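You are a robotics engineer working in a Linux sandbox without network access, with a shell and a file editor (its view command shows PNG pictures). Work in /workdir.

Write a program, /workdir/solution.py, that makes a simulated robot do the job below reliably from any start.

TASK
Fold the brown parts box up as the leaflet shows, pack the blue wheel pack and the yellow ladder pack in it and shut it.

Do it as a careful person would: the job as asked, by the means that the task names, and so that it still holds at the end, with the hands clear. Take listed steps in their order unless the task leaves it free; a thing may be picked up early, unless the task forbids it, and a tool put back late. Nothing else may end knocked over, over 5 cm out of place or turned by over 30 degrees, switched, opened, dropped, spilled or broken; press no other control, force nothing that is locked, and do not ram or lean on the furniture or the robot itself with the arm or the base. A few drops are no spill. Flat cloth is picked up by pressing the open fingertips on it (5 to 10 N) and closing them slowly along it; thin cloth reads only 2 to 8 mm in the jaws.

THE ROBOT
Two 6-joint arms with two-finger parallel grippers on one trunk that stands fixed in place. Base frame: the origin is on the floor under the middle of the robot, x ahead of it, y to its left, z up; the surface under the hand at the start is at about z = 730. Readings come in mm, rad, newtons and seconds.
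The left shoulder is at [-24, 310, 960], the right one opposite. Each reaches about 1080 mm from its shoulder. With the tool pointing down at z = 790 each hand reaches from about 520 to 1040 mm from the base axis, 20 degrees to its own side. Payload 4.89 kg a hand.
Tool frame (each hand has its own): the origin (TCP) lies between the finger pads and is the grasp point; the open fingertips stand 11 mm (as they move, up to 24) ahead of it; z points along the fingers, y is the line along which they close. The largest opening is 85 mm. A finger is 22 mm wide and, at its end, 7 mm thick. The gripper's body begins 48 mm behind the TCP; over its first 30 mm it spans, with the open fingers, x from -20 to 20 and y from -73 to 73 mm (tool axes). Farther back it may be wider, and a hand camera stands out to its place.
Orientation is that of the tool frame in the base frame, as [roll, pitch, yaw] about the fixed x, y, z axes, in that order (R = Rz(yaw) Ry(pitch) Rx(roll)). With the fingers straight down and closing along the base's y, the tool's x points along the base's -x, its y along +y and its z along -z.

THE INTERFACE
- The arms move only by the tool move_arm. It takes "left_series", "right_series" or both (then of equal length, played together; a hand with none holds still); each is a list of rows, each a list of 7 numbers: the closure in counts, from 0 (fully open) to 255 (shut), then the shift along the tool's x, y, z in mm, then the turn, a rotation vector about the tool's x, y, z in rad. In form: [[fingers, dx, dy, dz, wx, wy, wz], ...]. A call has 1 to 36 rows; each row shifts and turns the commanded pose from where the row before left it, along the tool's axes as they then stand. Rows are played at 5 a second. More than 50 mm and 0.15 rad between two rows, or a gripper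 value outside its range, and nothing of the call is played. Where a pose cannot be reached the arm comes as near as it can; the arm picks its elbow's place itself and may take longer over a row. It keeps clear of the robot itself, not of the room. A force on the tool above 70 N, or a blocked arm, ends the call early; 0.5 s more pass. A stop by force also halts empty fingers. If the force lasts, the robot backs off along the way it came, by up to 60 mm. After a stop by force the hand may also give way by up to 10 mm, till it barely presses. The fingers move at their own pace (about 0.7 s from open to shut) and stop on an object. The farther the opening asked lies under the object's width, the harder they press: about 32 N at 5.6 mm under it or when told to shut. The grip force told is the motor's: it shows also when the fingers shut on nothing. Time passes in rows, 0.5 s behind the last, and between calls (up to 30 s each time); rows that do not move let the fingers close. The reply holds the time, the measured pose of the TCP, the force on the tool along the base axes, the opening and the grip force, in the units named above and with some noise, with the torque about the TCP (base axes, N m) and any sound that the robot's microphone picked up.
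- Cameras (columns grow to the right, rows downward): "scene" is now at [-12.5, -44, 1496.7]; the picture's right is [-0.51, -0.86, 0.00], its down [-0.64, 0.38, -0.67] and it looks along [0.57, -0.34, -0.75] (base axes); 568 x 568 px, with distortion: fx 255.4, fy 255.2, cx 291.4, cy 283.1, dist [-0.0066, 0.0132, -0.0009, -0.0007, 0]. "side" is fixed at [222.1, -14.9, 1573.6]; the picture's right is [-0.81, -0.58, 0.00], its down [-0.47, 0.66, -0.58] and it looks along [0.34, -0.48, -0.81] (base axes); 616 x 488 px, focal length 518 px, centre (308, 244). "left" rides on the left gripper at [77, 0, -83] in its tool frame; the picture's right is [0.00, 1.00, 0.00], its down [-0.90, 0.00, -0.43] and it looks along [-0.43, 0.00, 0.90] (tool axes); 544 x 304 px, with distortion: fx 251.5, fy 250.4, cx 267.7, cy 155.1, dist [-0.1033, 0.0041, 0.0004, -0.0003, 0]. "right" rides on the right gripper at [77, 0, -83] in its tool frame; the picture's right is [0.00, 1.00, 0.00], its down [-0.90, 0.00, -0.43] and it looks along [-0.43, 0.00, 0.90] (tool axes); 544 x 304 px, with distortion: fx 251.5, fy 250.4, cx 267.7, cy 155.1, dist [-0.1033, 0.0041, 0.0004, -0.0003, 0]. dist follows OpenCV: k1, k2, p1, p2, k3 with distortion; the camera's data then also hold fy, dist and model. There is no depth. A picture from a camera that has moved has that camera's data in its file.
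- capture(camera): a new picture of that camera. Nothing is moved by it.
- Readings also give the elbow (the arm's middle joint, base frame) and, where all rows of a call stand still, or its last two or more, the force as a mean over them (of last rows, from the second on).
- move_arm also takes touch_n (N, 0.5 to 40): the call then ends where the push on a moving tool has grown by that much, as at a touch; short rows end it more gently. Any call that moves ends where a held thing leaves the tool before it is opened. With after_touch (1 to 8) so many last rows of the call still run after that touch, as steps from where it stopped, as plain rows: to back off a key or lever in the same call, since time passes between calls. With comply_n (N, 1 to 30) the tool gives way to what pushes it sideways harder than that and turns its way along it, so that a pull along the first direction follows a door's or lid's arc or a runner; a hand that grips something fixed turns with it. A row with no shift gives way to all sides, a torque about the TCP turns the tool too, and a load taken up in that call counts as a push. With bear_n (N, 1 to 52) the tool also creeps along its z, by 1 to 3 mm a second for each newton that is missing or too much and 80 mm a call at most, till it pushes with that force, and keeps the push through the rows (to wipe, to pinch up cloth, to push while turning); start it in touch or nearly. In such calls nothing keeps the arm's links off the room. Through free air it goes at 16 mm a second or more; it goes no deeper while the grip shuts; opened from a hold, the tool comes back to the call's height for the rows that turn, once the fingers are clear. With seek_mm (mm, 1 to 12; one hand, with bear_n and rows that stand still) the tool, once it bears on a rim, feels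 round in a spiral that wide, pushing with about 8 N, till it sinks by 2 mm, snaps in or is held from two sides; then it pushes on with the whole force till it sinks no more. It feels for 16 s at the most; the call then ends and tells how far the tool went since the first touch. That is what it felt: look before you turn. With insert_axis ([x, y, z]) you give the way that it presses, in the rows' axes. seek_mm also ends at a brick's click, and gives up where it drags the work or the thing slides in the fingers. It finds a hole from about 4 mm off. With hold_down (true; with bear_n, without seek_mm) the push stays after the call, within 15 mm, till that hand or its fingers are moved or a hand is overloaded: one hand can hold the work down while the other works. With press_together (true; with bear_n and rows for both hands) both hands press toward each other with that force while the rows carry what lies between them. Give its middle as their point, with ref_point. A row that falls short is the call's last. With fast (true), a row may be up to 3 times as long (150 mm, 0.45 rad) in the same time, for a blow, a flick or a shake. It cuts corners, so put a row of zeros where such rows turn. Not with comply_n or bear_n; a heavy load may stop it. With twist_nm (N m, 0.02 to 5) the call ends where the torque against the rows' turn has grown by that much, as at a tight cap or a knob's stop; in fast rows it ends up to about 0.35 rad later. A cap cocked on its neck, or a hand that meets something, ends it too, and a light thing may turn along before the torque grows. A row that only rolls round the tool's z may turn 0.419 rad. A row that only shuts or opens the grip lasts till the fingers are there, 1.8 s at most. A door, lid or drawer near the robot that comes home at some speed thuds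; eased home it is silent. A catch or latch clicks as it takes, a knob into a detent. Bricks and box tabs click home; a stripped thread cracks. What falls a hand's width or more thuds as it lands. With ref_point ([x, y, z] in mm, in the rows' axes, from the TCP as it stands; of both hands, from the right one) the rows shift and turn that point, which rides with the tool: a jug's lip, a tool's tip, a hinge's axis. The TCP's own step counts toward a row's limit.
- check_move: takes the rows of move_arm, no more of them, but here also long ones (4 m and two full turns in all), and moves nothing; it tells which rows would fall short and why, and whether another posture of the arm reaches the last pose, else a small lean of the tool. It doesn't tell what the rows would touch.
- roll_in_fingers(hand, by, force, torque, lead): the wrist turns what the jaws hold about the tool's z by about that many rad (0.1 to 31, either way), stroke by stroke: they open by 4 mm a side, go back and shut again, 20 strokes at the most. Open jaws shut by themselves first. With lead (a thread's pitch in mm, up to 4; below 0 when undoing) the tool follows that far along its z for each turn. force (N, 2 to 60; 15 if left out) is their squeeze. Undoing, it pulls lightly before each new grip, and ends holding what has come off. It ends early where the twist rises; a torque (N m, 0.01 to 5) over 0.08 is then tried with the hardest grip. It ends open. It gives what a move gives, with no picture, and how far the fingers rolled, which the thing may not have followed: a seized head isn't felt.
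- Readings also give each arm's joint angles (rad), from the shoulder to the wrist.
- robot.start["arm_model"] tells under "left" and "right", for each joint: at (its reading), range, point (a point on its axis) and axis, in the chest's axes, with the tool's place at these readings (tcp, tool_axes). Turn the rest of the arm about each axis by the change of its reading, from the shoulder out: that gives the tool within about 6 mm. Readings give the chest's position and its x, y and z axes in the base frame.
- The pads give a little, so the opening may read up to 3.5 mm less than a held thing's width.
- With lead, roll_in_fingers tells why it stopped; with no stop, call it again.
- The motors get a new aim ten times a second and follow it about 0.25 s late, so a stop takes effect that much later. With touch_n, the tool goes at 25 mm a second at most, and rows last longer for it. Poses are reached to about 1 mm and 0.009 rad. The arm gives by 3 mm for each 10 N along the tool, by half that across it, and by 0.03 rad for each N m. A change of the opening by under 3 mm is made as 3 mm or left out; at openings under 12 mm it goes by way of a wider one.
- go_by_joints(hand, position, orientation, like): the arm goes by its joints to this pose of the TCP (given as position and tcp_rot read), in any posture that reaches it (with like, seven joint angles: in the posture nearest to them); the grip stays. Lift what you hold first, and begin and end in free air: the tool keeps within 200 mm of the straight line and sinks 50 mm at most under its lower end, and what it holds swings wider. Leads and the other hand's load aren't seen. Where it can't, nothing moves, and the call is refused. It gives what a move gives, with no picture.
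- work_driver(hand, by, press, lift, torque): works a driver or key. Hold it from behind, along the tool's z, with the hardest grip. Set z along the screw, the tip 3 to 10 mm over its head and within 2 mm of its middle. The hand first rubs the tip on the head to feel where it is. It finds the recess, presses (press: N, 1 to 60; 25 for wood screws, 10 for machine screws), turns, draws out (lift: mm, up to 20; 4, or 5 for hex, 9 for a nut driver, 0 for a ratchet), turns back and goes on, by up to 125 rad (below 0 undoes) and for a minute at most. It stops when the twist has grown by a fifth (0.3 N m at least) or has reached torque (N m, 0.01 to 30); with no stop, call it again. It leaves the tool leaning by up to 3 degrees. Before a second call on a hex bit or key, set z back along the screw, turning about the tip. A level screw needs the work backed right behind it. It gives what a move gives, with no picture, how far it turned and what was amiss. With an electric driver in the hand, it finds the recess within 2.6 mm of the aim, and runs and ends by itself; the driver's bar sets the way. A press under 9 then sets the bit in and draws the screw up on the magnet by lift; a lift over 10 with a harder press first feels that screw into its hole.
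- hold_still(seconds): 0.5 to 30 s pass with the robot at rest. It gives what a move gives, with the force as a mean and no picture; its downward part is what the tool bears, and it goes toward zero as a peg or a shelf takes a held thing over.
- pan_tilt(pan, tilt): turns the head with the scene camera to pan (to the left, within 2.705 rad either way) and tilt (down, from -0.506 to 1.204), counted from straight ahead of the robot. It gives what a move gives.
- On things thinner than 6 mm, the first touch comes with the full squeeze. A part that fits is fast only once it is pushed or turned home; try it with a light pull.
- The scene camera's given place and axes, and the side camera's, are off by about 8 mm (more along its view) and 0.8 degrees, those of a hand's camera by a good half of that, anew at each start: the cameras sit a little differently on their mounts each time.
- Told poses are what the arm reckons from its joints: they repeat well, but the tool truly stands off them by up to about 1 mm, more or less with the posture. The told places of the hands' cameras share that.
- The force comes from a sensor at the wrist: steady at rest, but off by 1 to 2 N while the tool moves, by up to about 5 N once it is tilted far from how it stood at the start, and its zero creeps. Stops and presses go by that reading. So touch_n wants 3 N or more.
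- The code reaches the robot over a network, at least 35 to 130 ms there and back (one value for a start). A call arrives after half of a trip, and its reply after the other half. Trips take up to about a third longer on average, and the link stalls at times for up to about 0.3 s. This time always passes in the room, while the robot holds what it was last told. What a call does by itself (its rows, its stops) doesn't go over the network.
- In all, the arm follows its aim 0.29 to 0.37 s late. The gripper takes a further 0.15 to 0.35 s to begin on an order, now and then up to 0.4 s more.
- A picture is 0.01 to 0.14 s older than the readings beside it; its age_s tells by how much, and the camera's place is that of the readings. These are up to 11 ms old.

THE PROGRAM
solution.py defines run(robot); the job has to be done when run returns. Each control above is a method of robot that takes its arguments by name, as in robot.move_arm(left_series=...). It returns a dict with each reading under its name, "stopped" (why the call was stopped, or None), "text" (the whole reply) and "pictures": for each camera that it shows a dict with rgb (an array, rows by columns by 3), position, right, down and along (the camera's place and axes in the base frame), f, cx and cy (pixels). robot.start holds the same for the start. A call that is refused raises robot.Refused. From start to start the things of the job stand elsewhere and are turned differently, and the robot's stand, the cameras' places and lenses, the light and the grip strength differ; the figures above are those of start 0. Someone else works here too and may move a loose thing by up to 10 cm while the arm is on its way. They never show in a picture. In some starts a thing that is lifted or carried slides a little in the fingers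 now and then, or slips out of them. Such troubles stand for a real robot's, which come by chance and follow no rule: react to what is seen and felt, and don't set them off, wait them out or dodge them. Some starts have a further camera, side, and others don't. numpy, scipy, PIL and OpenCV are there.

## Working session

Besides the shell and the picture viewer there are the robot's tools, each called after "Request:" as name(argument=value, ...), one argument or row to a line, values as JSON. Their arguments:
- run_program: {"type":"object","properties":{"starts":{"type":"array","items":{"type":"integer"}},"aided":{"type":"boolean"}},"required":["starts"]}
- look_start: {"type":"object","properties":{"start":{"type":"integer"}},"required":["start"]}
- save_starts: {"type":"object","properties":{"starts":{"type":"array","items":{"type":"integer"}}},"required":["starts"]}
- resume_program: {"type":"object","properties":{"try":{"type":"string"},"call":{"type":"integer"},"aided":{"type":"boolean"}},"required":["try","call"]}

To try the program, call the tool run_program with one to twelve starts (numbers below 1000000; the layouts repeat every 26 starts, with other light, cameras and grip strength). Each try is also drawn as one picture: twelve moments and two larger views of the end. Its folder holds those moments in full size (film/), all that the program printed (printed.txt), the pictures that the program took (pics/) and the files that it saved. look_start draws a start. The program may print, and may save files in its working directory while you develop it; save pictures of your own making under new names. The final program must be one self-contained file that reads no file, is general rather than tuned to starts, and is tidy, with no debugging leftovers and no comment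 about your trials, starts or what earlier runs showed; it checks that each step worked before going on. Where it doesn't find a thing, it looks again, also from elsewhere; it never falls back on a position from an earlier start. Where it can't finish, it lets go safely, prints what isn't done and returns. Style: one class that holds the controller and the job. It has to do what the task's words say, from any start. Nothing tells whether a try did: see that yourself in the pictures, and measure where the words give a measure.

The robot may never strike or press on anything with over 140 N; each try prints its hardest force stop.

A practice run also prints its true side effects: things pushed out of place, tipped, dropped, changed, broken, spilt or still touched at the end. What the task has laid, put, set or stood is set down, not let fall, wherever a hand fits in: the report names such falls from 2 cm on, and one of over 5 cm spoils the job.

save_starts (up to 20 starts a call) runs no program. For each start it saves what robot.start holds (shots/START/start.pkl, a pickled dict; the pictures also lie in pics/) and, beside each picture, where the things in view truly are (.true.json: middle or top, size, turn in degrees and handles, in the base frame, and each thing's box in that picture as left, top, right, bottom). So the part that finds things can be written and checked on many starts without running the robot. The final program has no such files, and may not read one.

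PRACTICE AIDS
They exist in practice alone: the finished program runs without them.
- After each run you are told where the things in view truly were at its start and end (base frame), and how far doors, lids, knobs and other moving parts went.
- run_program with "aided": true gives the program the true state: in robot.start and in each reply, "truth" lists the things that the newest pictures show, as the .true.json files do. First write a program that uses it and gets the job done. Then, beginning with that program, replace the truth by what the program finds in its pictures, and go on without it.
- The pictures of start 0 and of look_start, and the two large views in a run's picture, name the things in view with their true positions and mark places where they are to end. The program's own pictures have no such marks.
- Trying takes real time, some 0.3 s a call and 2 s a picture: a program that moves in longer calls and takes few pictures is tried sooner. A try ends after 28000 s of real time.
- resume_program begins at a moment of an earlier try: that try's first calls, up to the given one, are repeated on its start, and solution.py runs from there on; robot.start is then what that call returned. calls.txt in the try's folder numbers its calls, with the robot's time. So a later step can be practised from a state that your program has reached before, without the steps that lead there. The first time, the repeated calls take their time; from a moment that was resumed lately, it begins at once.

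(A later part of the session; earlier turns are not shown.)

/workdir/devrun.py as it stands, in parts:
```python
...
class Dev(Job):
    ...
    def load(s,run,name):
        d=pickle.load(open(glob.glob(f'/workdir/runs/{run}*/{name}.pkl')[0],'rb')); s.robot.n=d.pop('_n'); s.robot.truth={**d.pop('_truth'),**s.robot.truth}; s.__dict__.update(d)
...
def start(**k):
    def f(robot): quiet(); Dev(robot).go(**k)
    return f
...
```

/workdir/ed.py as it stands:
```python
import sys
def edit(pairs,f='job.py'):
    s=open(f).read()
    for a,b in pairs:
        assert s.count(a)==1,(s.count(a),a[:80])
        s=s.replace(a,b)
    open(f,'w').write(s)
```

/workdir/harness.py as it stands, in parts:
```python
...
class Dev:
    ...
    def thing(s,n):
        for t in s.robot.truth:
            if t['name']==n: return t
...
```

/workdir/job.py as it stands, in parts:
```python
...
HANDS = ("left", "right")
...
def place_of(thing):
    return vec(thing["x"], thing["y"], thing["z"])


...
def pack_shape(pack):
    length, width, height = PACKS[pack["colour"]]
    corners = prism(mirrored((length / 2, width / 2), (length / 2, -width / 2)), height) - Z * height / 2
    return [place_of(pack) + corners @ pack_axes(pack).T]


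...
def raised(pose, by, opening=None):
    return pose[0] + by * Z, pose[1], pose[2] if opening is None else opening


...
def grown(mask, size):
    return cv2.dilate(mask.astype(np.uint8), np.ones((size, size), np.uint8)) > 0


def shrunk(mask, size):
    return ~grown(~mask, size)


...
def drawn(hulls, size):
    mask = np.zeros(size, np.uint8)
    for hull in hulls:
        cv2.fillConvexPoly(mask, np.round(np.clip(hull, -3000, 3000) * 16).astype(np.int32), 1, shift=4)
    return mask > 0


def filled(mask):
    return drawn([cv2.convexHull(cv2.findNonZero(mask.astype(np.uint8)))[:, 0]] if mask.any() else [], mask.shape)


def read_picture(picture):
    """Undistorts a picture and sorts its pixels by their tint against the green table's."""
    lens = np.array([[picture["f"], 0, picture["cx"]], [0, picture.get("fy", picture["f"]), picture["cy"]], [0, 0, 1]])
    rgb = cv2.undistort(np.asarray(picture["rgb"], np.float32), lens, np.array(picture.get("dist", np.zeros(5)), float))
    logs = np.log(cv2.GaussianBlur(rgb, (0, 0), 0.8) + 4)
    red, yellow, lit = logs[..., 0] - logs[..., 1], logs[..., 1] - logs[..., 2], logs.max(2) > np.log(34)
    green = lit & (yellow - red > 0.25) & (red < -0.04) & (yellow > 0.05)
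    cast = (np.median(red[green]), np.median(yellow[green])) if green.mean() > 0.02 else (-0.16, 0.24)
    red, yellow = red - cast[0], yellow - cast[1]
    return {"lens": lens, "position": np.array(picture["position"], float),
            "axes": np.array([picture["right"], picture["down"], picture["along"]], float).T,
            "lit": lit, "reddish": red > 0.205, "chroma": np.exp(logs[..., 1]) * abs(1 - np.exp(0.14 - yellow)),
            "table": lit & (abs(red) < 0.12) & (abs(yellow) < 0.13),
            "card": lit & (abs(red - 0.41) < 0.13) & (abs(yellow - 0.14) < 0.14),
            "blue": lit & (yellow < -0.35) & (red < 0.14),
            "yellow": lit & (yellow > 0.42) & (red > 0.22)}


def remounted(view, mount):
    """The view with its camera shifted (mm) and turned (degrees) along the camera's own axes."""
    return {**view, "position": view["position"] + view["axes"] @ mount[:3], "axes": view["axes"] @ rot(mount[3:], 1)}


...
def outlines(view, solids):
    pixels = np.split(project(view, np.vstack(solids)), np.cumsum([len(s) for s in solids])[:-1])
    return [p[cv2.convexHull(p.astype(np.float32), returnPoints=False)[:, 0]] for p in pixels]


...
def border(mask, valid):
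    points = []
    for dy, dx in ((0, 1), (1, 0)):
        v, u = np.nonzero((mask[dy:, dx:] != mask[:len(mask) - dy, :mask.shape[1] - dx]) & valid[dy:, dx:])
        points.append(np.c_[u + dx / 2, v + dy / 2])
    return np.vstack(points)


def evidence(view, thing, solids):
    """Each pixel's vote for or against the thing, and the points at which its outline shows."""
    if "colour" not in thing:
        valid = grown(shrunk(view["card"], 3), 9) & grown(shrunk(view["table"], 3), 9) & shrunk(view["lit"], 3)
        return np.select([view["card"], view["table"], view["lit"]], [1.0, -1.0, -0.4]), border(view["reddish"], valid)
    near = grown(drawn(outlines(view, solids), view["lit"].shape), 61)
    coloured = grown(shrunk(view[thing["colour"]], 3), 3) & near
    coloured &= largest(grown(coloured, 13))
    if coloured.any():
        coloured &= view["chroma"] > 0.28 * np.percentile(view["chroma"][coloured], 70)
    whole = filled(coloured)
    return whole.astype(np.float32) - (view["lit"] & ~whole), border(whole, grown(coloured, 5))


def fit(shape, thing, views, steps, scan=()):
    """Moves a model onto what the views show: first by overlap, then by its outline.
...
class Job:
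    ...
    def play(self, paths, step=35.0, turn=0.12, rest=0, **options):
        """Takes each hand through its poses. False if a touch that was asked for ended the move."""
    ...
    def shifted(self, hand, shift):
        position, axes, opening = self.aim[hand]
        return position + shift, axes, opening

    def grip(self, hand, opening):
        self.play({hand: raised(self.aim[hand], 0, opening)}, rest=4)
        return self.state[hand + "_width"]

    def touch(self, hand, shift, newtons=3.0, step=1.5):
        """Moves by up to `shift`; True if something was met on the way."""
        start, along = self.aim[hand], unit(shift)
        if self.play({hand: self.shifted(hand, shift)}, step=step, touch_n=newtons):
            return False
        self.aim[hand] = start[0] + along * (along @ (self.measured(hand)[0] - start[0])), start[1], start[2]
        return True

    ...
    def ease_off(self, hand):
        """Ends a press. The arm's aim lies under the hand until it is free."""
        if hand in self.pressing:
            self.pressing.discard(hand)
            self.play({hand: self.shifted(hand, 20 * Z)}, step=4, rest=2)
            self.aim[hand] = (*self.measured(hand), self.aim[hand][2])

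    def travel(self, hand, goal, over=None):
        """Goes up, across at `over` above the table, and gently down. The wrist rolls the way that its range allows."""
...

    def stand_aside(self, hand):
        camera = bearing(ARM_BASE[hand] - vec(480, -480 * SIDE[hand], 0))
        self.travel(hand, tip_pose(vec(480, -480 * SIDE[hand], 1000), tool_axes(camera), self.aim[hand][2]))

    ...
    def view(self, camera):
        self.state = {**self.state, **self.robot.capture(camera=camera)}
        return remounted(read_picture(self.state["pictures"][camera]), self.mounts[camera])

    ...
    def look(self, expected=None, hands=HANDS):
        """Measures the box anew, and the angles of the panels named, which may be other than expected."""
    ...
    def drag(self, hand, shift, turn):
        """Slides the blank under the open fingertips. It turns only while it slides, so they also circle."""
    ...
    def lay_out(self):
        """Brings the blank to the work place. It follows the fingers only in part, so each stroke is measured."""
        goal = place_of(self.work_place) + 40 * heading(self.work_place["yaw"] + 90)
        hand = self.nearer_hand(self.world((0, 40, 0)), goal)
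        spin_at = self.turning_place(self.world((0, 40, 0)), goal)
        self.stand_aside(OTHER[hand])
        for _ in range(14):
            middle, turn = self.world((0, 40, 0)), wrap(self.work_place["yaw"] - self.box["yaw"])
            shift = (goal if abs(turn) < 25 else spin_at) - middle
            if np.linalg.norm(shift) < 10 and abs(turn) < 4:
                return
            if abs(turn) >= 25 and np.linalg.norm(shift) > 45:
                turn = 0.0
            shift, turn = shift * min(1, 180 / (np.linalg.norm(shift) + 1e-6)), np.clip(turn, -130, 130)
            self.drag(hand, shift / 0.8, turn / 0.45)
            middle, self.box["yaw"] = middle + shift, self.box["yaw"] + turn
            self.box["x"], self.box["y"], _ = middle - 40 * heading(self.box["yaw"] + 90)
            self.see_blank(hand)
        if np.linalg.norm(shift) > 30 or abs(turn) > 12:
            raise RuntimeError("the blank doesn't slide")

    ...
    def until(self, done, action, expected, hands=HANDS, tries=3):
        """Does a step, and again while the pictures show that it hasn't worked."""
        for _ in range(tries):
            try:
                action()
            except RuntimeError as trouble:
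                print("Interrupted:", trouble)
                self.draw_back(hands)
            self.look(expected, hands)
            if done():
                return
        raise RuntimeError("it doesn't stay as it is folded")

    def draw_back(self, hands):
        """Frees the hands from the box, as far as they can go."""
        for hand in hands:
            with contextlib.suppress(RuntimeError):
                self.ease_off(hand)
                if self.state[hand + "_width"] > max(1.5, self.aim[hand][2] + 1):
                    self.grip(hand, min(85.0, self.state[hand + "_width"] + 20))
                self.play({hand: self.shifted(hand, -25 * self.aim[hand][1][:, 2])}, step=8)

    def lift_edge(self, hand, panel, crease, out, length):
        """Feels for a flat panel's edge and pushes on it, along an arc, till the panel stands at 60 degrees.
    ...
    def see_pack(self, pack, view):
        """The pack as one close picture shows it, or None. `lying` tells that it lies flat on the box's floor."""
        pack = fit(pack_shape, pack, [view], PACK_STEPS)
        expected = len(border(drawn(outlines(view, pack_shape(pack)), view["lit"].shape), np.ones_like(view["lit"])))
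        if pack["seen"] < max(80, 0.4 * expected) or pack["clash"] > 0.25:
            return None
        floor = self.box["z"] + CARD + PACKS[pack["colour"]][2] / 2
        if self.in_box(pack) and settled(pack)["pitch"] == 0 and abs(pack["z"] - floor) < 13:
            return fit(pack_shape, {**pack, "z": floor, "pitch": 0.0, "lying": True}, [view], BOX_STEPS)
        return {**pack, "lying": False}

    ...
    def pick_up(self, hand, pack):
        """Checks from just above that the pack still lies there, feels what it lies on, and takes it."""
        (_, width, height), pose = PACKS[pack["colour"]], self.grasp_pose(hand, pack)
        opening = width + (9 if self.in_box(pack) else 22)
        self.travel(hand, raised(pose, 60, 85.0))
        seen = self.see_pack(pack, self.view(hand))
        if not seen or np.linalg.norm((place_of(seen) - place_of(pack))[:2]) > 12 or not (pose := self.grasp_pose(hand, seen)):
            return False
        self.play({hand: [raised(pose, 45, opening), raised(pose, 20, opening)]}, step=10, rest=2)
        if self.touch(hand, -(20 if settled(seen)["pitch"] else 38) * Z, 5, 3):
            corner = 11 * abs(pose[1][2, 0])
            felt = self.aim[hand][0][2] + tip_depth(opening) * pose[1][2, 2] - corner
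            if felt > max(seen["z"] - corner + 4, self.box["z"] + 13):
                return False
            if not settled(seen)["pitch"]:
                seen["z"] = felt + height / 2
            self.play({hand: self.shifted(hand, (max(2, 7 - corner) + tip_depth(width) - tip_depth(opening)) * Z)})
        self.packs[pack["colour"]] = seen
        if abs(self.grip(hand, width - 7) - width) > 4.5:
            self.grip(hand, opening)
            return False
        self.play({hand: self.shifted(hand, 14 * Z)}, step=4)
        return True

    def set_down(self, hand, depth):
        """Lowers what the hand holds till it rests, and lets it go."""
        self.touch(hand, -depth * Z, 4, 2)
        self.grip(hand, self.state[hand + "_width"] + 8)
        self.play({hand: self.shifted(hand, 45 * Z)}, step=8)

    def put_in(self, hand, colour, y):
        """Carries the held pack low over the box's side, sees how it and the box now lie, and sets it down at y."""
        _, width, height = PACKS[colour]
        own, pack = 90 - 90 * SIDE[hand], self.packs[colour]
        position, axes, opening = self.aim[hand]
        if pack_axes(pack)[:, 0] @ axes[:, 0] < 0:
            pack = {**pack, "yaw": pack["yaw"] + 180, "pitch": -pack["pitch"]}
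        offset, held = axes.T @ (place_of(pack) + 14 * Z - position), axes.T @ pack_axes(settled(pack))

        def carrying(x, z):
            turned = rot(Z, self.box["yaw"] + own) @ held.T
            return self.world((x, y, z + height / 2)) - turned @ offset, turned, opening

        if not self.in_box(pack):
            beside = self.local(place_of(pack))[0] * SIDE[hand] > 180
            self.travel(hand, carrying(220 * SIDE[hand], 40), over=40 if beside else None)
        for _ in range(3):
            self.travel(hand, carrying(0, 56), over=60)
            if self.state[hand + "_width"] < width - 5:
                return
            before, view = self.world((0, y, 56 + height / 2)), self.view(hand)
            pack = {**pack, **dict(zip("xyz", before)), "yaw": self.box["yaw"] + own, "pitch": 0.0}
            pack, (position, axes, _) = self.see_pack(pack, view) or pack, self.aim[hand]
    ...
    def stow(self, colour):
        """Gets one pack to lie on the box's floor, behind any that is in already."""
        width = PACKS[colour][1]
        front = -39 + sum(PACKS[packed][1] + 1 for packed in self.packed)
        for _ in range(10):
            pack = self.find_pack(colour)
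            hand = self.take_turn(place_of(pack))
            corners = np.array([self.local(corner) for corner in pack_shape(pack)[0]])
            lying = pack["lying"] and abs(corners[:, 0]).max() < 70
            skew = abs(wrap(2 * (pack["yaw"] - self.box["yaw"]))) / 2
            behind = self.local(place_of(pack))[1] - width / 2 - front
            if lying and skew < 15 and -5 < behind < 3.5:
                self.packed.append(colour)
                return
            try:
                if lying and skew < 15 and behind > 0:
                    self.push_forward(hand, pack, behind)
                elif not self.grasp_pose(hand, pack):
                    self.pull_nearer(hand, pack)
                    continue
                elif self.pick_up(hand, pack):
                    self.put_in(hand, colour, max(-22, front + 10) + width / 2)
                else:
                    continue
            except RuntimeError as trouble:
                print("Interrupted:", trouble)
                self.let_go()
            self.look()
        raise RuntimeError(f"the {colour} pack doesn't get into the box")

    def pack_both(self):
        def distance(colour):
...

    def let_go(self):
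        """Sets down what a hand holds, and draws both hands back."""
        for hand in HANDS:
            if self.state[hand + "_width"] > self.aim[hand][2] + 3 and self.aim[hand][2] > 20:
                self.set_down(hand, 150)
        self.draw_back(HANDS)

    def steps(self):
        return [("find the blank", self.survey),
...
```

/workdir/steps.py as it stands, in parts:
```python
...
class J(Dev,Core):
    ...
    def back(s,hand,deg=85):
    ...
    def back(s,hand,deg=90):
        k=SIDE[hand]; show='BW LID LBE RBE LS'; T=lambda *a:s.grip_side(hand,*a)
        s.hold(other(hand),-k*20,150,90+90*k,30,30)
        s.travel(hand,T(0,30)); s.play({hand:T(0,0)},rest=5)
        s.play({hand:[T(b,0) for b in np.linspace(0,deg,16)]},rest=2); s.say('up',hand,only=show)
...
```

Request:
resume_program(
  try="058_start44",
  call=30,
)

```text
start 44: the program ran to its end; ended at 69 s after 0 calls; force stops 1, the hardest at 70 N; side effects: spares box is still touched; spares box back is still touched; picture: runs/060_start44/film.png
truly, at the start (base frame, mm): brown parts box middle [638.0, 221.0, 731.0], turned 27.0 degrees; blue wheel pack middle [839.0, -114.0, 747.0], turned 144.0 degrees; brown parts box inside top [637.0, 223.0, 733.0], turned 27.0 degrees; yellow ladder pack middle [892.0, -41.0, 747.0], turned 144.0 degrees; brown parts box back wall middle [601.0, 296.0, 731.0], turned to -0.0 degrees (shut 90.0, open 0.0); brown parts box lid middle [565.0, 365.0, 731.0], turned to -0.0 degrees (shut 90.0, open 0.0); brown parts box left back ear middle [509.0, 249.0, 731.0], turned to 0.0 degrees (shut 90.0, open 0.0); brown parts box left lid wing middle [481.0, 326.0, 731.0], turned to 0.0 degrees (shut 90.0, open 0.0); brown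 parts box right back ear middle [693.0, 342.0, 731.0], turned to 0.0 degrees (shut 90.0, open 0.0); brown parts box right lid wing middle [647.0, 410.0, 731.0], turned to 0.0 degrees (shut 90.0, open 0.0); brown parts box lid flap middle [532.0, 431.0, 731.0], turned to 0.0 degrees (shut 90.0, open 0.0); brown parts box left side middle [546.0, 175.0, 731.0], turned to 0.0 degrees (shut 90.0, open 0.0); brown parts box right side middle [730.0, 268.0, 731.0], turned to 0.0 degrees (shut 90.0, open 0.0); brown parts box front wall middle [676.0, 147.0, 731.0], turned to -0.0 degrees (shut 90.0, open 0.0); brown parts box left front ear middle [585.0, 99.0, 731.0], turned to -0.0 degrees (shut 90.0, open 0.0); brown parts box wall top middle [687.0, 125.0, 731.0], turned to -0.0 degrees (shut 90.0, open 0.0)
truly, at the end (base frame, mm): brown parts box middle [564.0, 161.0, 731.0], turned -77.0 degrees; blue wheel pack middle [839.0, -114.0, 747.0], turned 144.0 degrees; brown parts box inside top [565.0, 161.0, 733.0], turned -77.0 degrees; yellow ladder pack middle [892.0, -41.0, 747.0], turned 144.0 degrees; brown parts box back wall middle [645.0, 180.0, 731.0], turned to 0.0 degrees (shut 90.0, open 0.0); brown parts box right side middle [587.0, 60.0, 732.0], turned to 1.1 degrees (shut 90.0, open 0.0); brown parts box left side middle [540.0, 261.0, 732.0], turned to 1.0 degrees (shut 90.0, open 0.0); brown parts box right back ear middle [667.0, 79.0, 732.0], turned to 1.1 degrees (shut 90.0, open 0.0); brown parts box left back ear middle [621.0, 280.0, 732.0], turned to 1.0 degrees (shut 90.0, open 0.0); brown parts box front wall middle [483.0, 142.0, 732.0], turned to 0.0 degrees (shut 90.0, open 0.0); brown parts box lid middle [721.0, 197.0, 731.0], turned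 to -0.0 degrees (shut 90.0, open 0.0); brown parts box wall top middle [458.0, 136.0, 732.0], turned to 0.0 degrees (shut 90.0, open 0.0); brown parts box right front ear middle [504.0, 41.0, 732.0], turned to -0.0 degrees (shut 90.0, open 0.0); brown parts box right lid wing middle [744.0, 107.0, 732.0], turned to 1.0 degrees (shut 90.0, open 0.0); brown parts box left front ear middle [457.0, 242.0, 732.0], turned to 0.4 degrees (shut 90.0, open 0.0); brown parts box left lid wing middle [702.0, 288.0, 732.0], turned to 1.0 degrees (shut 90.0, open 0.0)
truly, parts that move: brown parts box back wall turns from 90 (shut) to 0 (open) degrees: -0 at the start, -0 to 0.1 on the way, 0 at the end; brown parts box lid turns from 90 (shut) to 0 (open) degrees: -0 at the start, -0 to -0 on the way, -0 at the end; brown parts box left back ear turns from 90 (shut) to 0 (open) degrees: 0 at the start, 0 to 1 on the way, 1 at the end; brown parts box left lid wing turns from 90 (shut) to 0 (open) degrees: 0 at the start, 0 to 1 on the way, 1 at the end; brown parts box right back ear turns from 90 (shut) to 0 (open) degrees: 0 at the start, 0 to 1.1 on the way, 1.1 at the end; brown parts box right lid wing turns from 90 (shut) to 0 (open) degrees: 0 at the start, 0 to 1 on the way, 1 at the end; brown parts box lid flap turns from 90 (shut) to 0 (open) degrees: 0 at the start, 0 to 0 on the way, 0 at the end; brown parts box left side turns from 90 (shut) to 0 (open) degrees: 0 at the start, 0 to 1 on the way, 1 at the end
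t: 68.9
left_position: [597.5, 166.0, 743.3]
left_tcp_rot: [3.138, -0.004, 2.732]
left_force: [-0.5, -0.1, 3.4]
left_moment: [0.07, 0.03, 0.02]
left_width: 86.0
left_grasp_force: 0.5
left_joint angles: [0.216, 0.63, 0.0, 1.885, 2.512, 1.574, -0.194]
left_elbow: [302.9, 359.9, 1302.9]
right_position: [480.2, -480.0, 1010.4]
right_tcp_rot: [3.14, 0.001, 3.002]
right_force: [-0.4, 0.0, 0.3]
right_moment: [-0.03, -0.08, 0.02]
right_width: 85.2
right_grasp_force: 0.0
right_joint angles: [-0.464, -0.162, 0.0, 2.063, 1.902, 1.569, -0.325]
right_elbow: [2.0, -382.8, 1378.9]
left joints allow a turn about the tool's z of: [2.793, -3.142]
chest position: [-0.1, 0.2, 960.0]
chest axes: [[1.0, 0.0, 0.0001], [0.0, 1.0, 0.0], [-0.0001, 0.0, 1.0]]
head pan, tilt: [0.258, 0.852]
stops so far: 1, the hardest at 70 N
stopped in row 15 (left hand): the force on the tool passed its limit at 70 N (the readings are from after the stop); the commanded pose is now the measured one
```

```bash
cd /workdir; cp job.py job_old.py; python3 - <<'EOF'
from ed import edit
edit([("""            self.drag(hand, shift / 0.8, turn / 0.45)
""","""            with self.attempt([hand]):
                self.drag(hand, shift / 0.8, turn / 0.45)
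"""),
("""            try:
                action()
            except RuntimeError as trouble:
                print("Interrupted:", trouble)
                self.draw_back(hands)
            self.look""","""            with self.attempt(hands):
                action()
            self.look"""),
("""    def draw_back(self, hands):
        \"\"\"Frees the hands from the box, as far as they can go.\"\"\"
        for hand in hands:
            with contextlib.suppress(RuntimeError):
                self.ease_off(hand)
                if self.state[hand + "_width"] > max(1.5, self.aim[hand][2] + 1):
                    self.grip(hand, min(85.0, self.state[hand + "_width"] + 20))
                self.play({hand: self.shifted(hand, -25 * self.aim[hand][1][:, 2])}, step=8)

""",""),
("""    def stand_aside(self, hand):""","""    def set_down(self, hand, depth):
        \"\"\"Lowers what the hand holds till it rests, and lets it go.\"\"\"
        self.touch(hand, -depth * Z, 4, 2)
        self.grip(hand, self.state[hand + "_width"] + 8)
        self.play({hand: self.shifted(hand, 45 * Z)}, step=8)

    def let_go(self, hands=HANDS):
        \"\"\"Sets down what the hands hold and draws them back, as far as they can go.\"\"\"
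        for hand in hands:
            with contextlib.suppress(RuntimeError, self.robot.Refused):
                self.ease_off(hand)
                width, asked = self.state[hand + "_width"], self.aim[hand][2]
                if 20 < asked < width - 3:
                    self.set_down(hand, 150)
                elif asked == 0 and width > 1.5:
                    self.grip(hand, 25)
                self.play({hand: self.shifted(hand, -25 * self.aim[hand][1][:, 2])}, step=8)

    @contextlib.contextmanager
    def attempt(self, hands=HANDS):
        \"\"\"Ends a move that goes wrong with the hands free, so that the caller can look and try again.\"\"\"
        try:
            yield
        except RuntimeError as trouble:
            print("Interrupted:", trouble)
            self.let_go(hands)

    def stand_aside(self, hand):"""),
("""    def set_down(self, hand, depth):
        \"\"\"Lowers what the hand holds till it rests, and lets it go.\"\"\"
        self.touch(hand, -depth * Z, 4, 2)
        self.grip(hand, self.state[hand + "_width"] + 8)
        self.play({hand: self.shifted(hand, 45 * Z)}, step=8)

    def put_in""","""    def put_in"""),
("""            try:
                if lying and skew < 15 and behind > 0:""","""            with self.attempt():
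                if lying and skew < 15 and behind > 0:"""),
("""            except RuntimeError as trouble:
                print("Interrupted:", trouble)
                self.let_go()
            self.look()""","""            self.look()"""),
("""    def let_go(self):
        \"\"\"Sets down what a hand holds, and draws both hands back.\"\"\"
        for hand in HANDS:
            if self.state[hand + "_width"] > self.aim[hand][2] + 3 and self.aim[hand][2] > 20:
                self.set_down(hand, 150)
        self.draw_back(HANDS)

""",""),
("""                try:
                    self.let_go()
                except (RuntimeError, self.robot.Refused) as trouble:
                    print("Couldn't draw the hands back:", trouble)
                return""","""                self.let_go()
                return"""),
(""""lit": lit, "reddish": red > 0.205,""",""""logs": logs, "lit": lit, "reddish": red > 0.205,"""),
("""    if coloured.any():
        coloured &= view["chroma"] > 0.28 * np.percentile(view["chroma"][coloured], 70)
    whole = filled(coloured)
    return whole.astype(np.float32) - (view["lit"] & ~whole), border(whole, grown(coloured, 5))
""","""    if not coloured.any():
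        return -view["lit"].astype(np.float32), np.zeros((0, 2))
    coloured &= view["chroma"] > 0.28 * np.percentile(view["chroma"][coloured], 70)
    whole, level = filled(coloured), view["logs"][..., 2 if thing["colour"] == "blue" else 1]
    glare = grown(shrunk(~whole & (level > np.percentile(level[coloured], 70) + 0.03), 3), 9)
    return whole.astype(np.float32) - (view["lit"] & ~whole & ~glare), border(whole, grown(coloured, 5) & ~glare)
""")],'job.py')
EOF
cat > t_glare.py <<'EOF'
import pickle,glob,sys,numpy as np,importlib
from multiprocessing import Pool
import job as N, job_old as O
NAMES={'blue':'blue wheel pack','yellow':'yellow ladder pack'}
def one(d):
    out=[]
    try: P=pickle.load(open(d+'/pics.pkl','rb')); c=pickle.load(open(d+'/cp14.pkl','rb'))
    except Exception: return out
    L={}
    for l in open(d+'/log.txt'):
        w=l.split()
        if len(w)>3 and w[2]=='pack' and w[3] in NAMES: L[int(w[0])]=w[3]
    rng=np.random.default_rng(0); k=0
    for n,cam,p,T in P:
        if n in L and NAMES[L[n]] in T:
            k+=1
            if k>14: break
            t=T[NAMES[L[n]]]; e=rng.normal(0,3,4); g={'colour':L[n],'x':t['centre'][0]+e[0],'y':t['centre'][1]+e[1],'z':t['centre'][2]+e[2]/2,'yaw':t['yaw']+e[3],'pitch':0.}
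            r=[]
            for M in (O,N):
                v=M.remounted(M.read_picture(p),c['mounts'][cam]); f=M.fit(M.pack_shape,g,[v],M.PACK_STEPS)
                ex=len(M.border(M.drawn(M.outlines(v,M.pack_shape(f)),v['lit'].shape),np.ones_like(v['lit'])))
                r.append([*(M.place_of(f)-t['centre']),f['seen']/ex,f['clash']])
            out.append((d[-11:],n,L[n],np.array(r)))
    return out
if __name__=='__main__':
    np.set_printoptions(precision=2,suppress=True,linewidth=200)
    R=sum(Pool(8).map(one,sorted(glob.glob('runs/0[4-9]*_start*'))),[])
    A=np.array([r[3] for r in R]); print(len(A))
    for i in (0,1): print('rms',np.sqrt((A[:,i,:3]**2).mean(0)),'max',abs(A[:,i,:3]).max(0),'minseen',np.sort(A[:,i,3])[:6],'clash',np.sort(A[:,i,4])[-6:])
    for r in R:
        if abs(r[3][0,3]-r[3][1,3])>.12 or abs(r[3][0,4]-r[3][1,4])>.1: print(*r[:3],r[3][0],r[3][1])
EOF
nproc; time python3 t_glare.py 2>&1 | tail -32
```

```text
2
177
rms [1.98 1.58 5.28] max [ 7.49 11.77 30.35] minseen [0.5  0.51 0.51 0.52 0.52 0.52] clash [0.29 0.38 0.38 0.39 0.39 0.4 ]
rms [1.84 1.56 4.17] max [ 7.17 11.77 10.9 ] minseen [0.43 0.45 0.46 0.51 0.53 0.54] clash [0.04 0.05 0.05 0.05 0.08 0.12]
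042_start30 228 blue [-1.66 -0.58 -2.19  0.78  0.02] [-0.78 -0.26  0.93  0.55  0.01]
042_start30 280 yellow [-3.05 -0.72 -2.03  0.77  0.05] [-3.   -0.65 -1.23  0.61  0.01]
042_start39 214 yellow [ 1.48 -0.63 -1.1   0.84  0.02] [ 1.26 -0.72  0.35  0.54  0.01]
042_start39 252 blue [ 0.41  1.3  -1.58  0.77  0.02] [0.13 1.34 1.89 0.64 0.01]
047_start28 232 yellow [-1.38  2.46 -2.9   0.7   0.17] [-1.35  2.42 -2.83  0.66  0.01]
047_start30 244 blue [-1.4  -0.99 -1.99  0.86  0.02] [-1.71 -0.79 -0.38  0.69  0.01]
047_start30 294 yellow [-1.72 -1.63 -3.13  0.64  0.06] [-1.95 -0.76 -2.23  0.46  0.02]
051_start29 305 yellow [-1.03  0.48 -2.22  0.68  0.18] [-0.88  0.47 -1.36  0.73  0.02]
051_start34 344 yellow [-0.24  1.78 -1.24  0.52  0.29] [-0.3   1.78 -1.49  0.58  0.02]
051_start50 312 yellow [-0.91  0.62 -2.28  0.85  0.02] [-1.25  0.52 -0.74  0.69  0.01]
058_start26 269 yellow [ 1.44  0.12 -0.62  0.5   0.4 ] [ 1.4   0.17 -0.45  0.56  0.02]
058_start26 285 yellow [ -7.49  -2.71 -30.35   0.61   0.07] [2.14 0.61 0.28 0.43 0.01]
058_start26 293 yellow [ 1.64  0.13 -0.98  0.57  0.39] [1.57 0.08 0.01 0.56 0.01]
058_start26 301 yellow [ 1.6   0.08 -0.62  0.52  0.38] [1.57 0.07 0.01 0.56 0.01]
058_start26 309 yellow [ 1.32  0.52 -0.78  0.58  0.39] [1.27 0.49 0.4  0.56 0.01]
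058_start26 317 yellow [ 1.25  0.25 -1.57  0.51  0.38] [ 1.22  0.16 -0.26  0.56  0.01]
058_start32 261 yellow [-1.8  -0.94 -1.15  0.67  0.24] [-1.78 -1.44 -1.52  0.54  0.02]
058_start32 315 blue [-1.36  2.34 -3.02  0.73  0.02] [-2.74  1.88  1.63  0.53  0.01]
058_start36 313 yellow [-1.97  1.52 -2.62  0.82  0.05] [-1.96  1.56 -2.01  0.54  0.01]
058_start37 314 blue [ 0.32  1.31 -3.3   0.78  0.01] [-0.13  1.02 -0.61  0.55  0.01]
real	0m8.062s
user	0m13.717s
sys	0m1.188s
```

```bash
cd /workdir; for m in 0.08 0.13; do sed -i -E "s/(level\[coloured\], 70\) \+ )[0-9.]+/\1$m/" job.py; echo $m; python3 t_glare.py 2>&1 | sed -n '3p;/start26/p;/start34/p'; done
```

```text
0.08
rms [1.84 1.56 4.17] max [ 7.17 11.77 10.9 ] minseen [0.45 0.46 0.51 0.53 0.55 0.56] clash [0.04 0.05 0.05 0.05 0.1  0.12]
051_start34 344 yellow [-0.24  1.78 -1.24  0.52  0.29] [-0.29  1.78 -1.52  0.58  0.02]
058_start26 269 yellow [ 1.44  0.12 -0.62  0.5   0.4 ] [ 1.41  0.18 -0.67  0.56  0.03]
058_start26 293 yellow [ 1.64  0.13 -0.98  0.57  0.39] [ 1.6   0.11 -0.45  0.56  0.03]
058_start26 301 yellow [ 1.6   0.08 -0.62  0.52  0.38] [ 1.57  0.09 -0.23  0.57  0.02]
058_start26 309 yellow [ 1.32  0.52 -0.78  0.58  0.39] [ 1.3   0.52 -0.18  0.56  0.03]
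058_start26 317 yellow [ 1.25  0.25 -1.57  0.51  0.38] [ 1.22  0.16 -0.2   0.56  0.02]
0.13
rms [1.83 1.56 4.15] max [ 7.17 11.77 10.9 ] minseen [0.46 0.48 0.51 0.55 0.55 0.56] clash [0.06 0.06 0.06 0.07 0.11 0.12]
051_start34 344 yellow [-0.24  1.78 -1.24  0.52  0.29] [-0.29  1.78 -1.52  0.58  0.03]
058_start26 269 yellow [ 1.44  0.12 -0.62  0.5   0.4 ] [ 1.4   0.18 -0.58  0.56  0.06]
058_start26 293 yellow [ 1.64  0.13 -0.98  0.57  0.39] [ 1.59  0.11 -0.33  0.56  0.06]
058_start26 301 yellow [ 1.6   0.08 -0.62  0.52  0.38] [ 1.56  0.09 -0.16  0.57  0.05]
058_start26 309 yellow [ 1.32  0.52 -0.78  0.58  0.39] [1.28 0.51 0.07 0.56 0.06]
058_start26 317 yellow [ 1.25  0.25 -1.57  0.51  0.38] [ 1.22  0.15 -0.13  0.56  0.06]
```

```bash
cd /workdir; sed -i -E "s/(level\[coloured\], 70\) \+ )[0-9.]+/\10.1/" job.py; python3 - <<'EOF'
from ed import edit
edit([("max(80, 0.4 * expected)","max(80, 0.33 * expected)"),
("""        self.travel(hand, raised(pose, 60, 85.0))
        seen = self.see_pack(pack, self.view(hand))
""","""        for up in (60, 120):
            self.travel(hand, raised(pose, up, 85.0))
            if seen := self.see_pack(pack, self.view(hand)):
                break
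"""),
("""Each pixel's vote for or against the thing, and the points at which its outline shows.""","""Each pixel's vote for or against the thing, and the points at which its outline shows. Glare has no vote.""")],'job.py')
EOF
grep -n "glare" job.py
cat > solution.py <<'EOF'
import sys; sys.path.insert(0,'/workdir')
from devrun import *
run=start()
EOF
```

```text
292:    glare = grown(shrunk(~whole & (level > np.percentile(level[coloured], 70) + 0.1), 3), 9)
293:    return whole.astype(np.float32) - (view["lit"] & ~whole & ~glare), border(whole, grown(coloured, 5) & ~glare)
```

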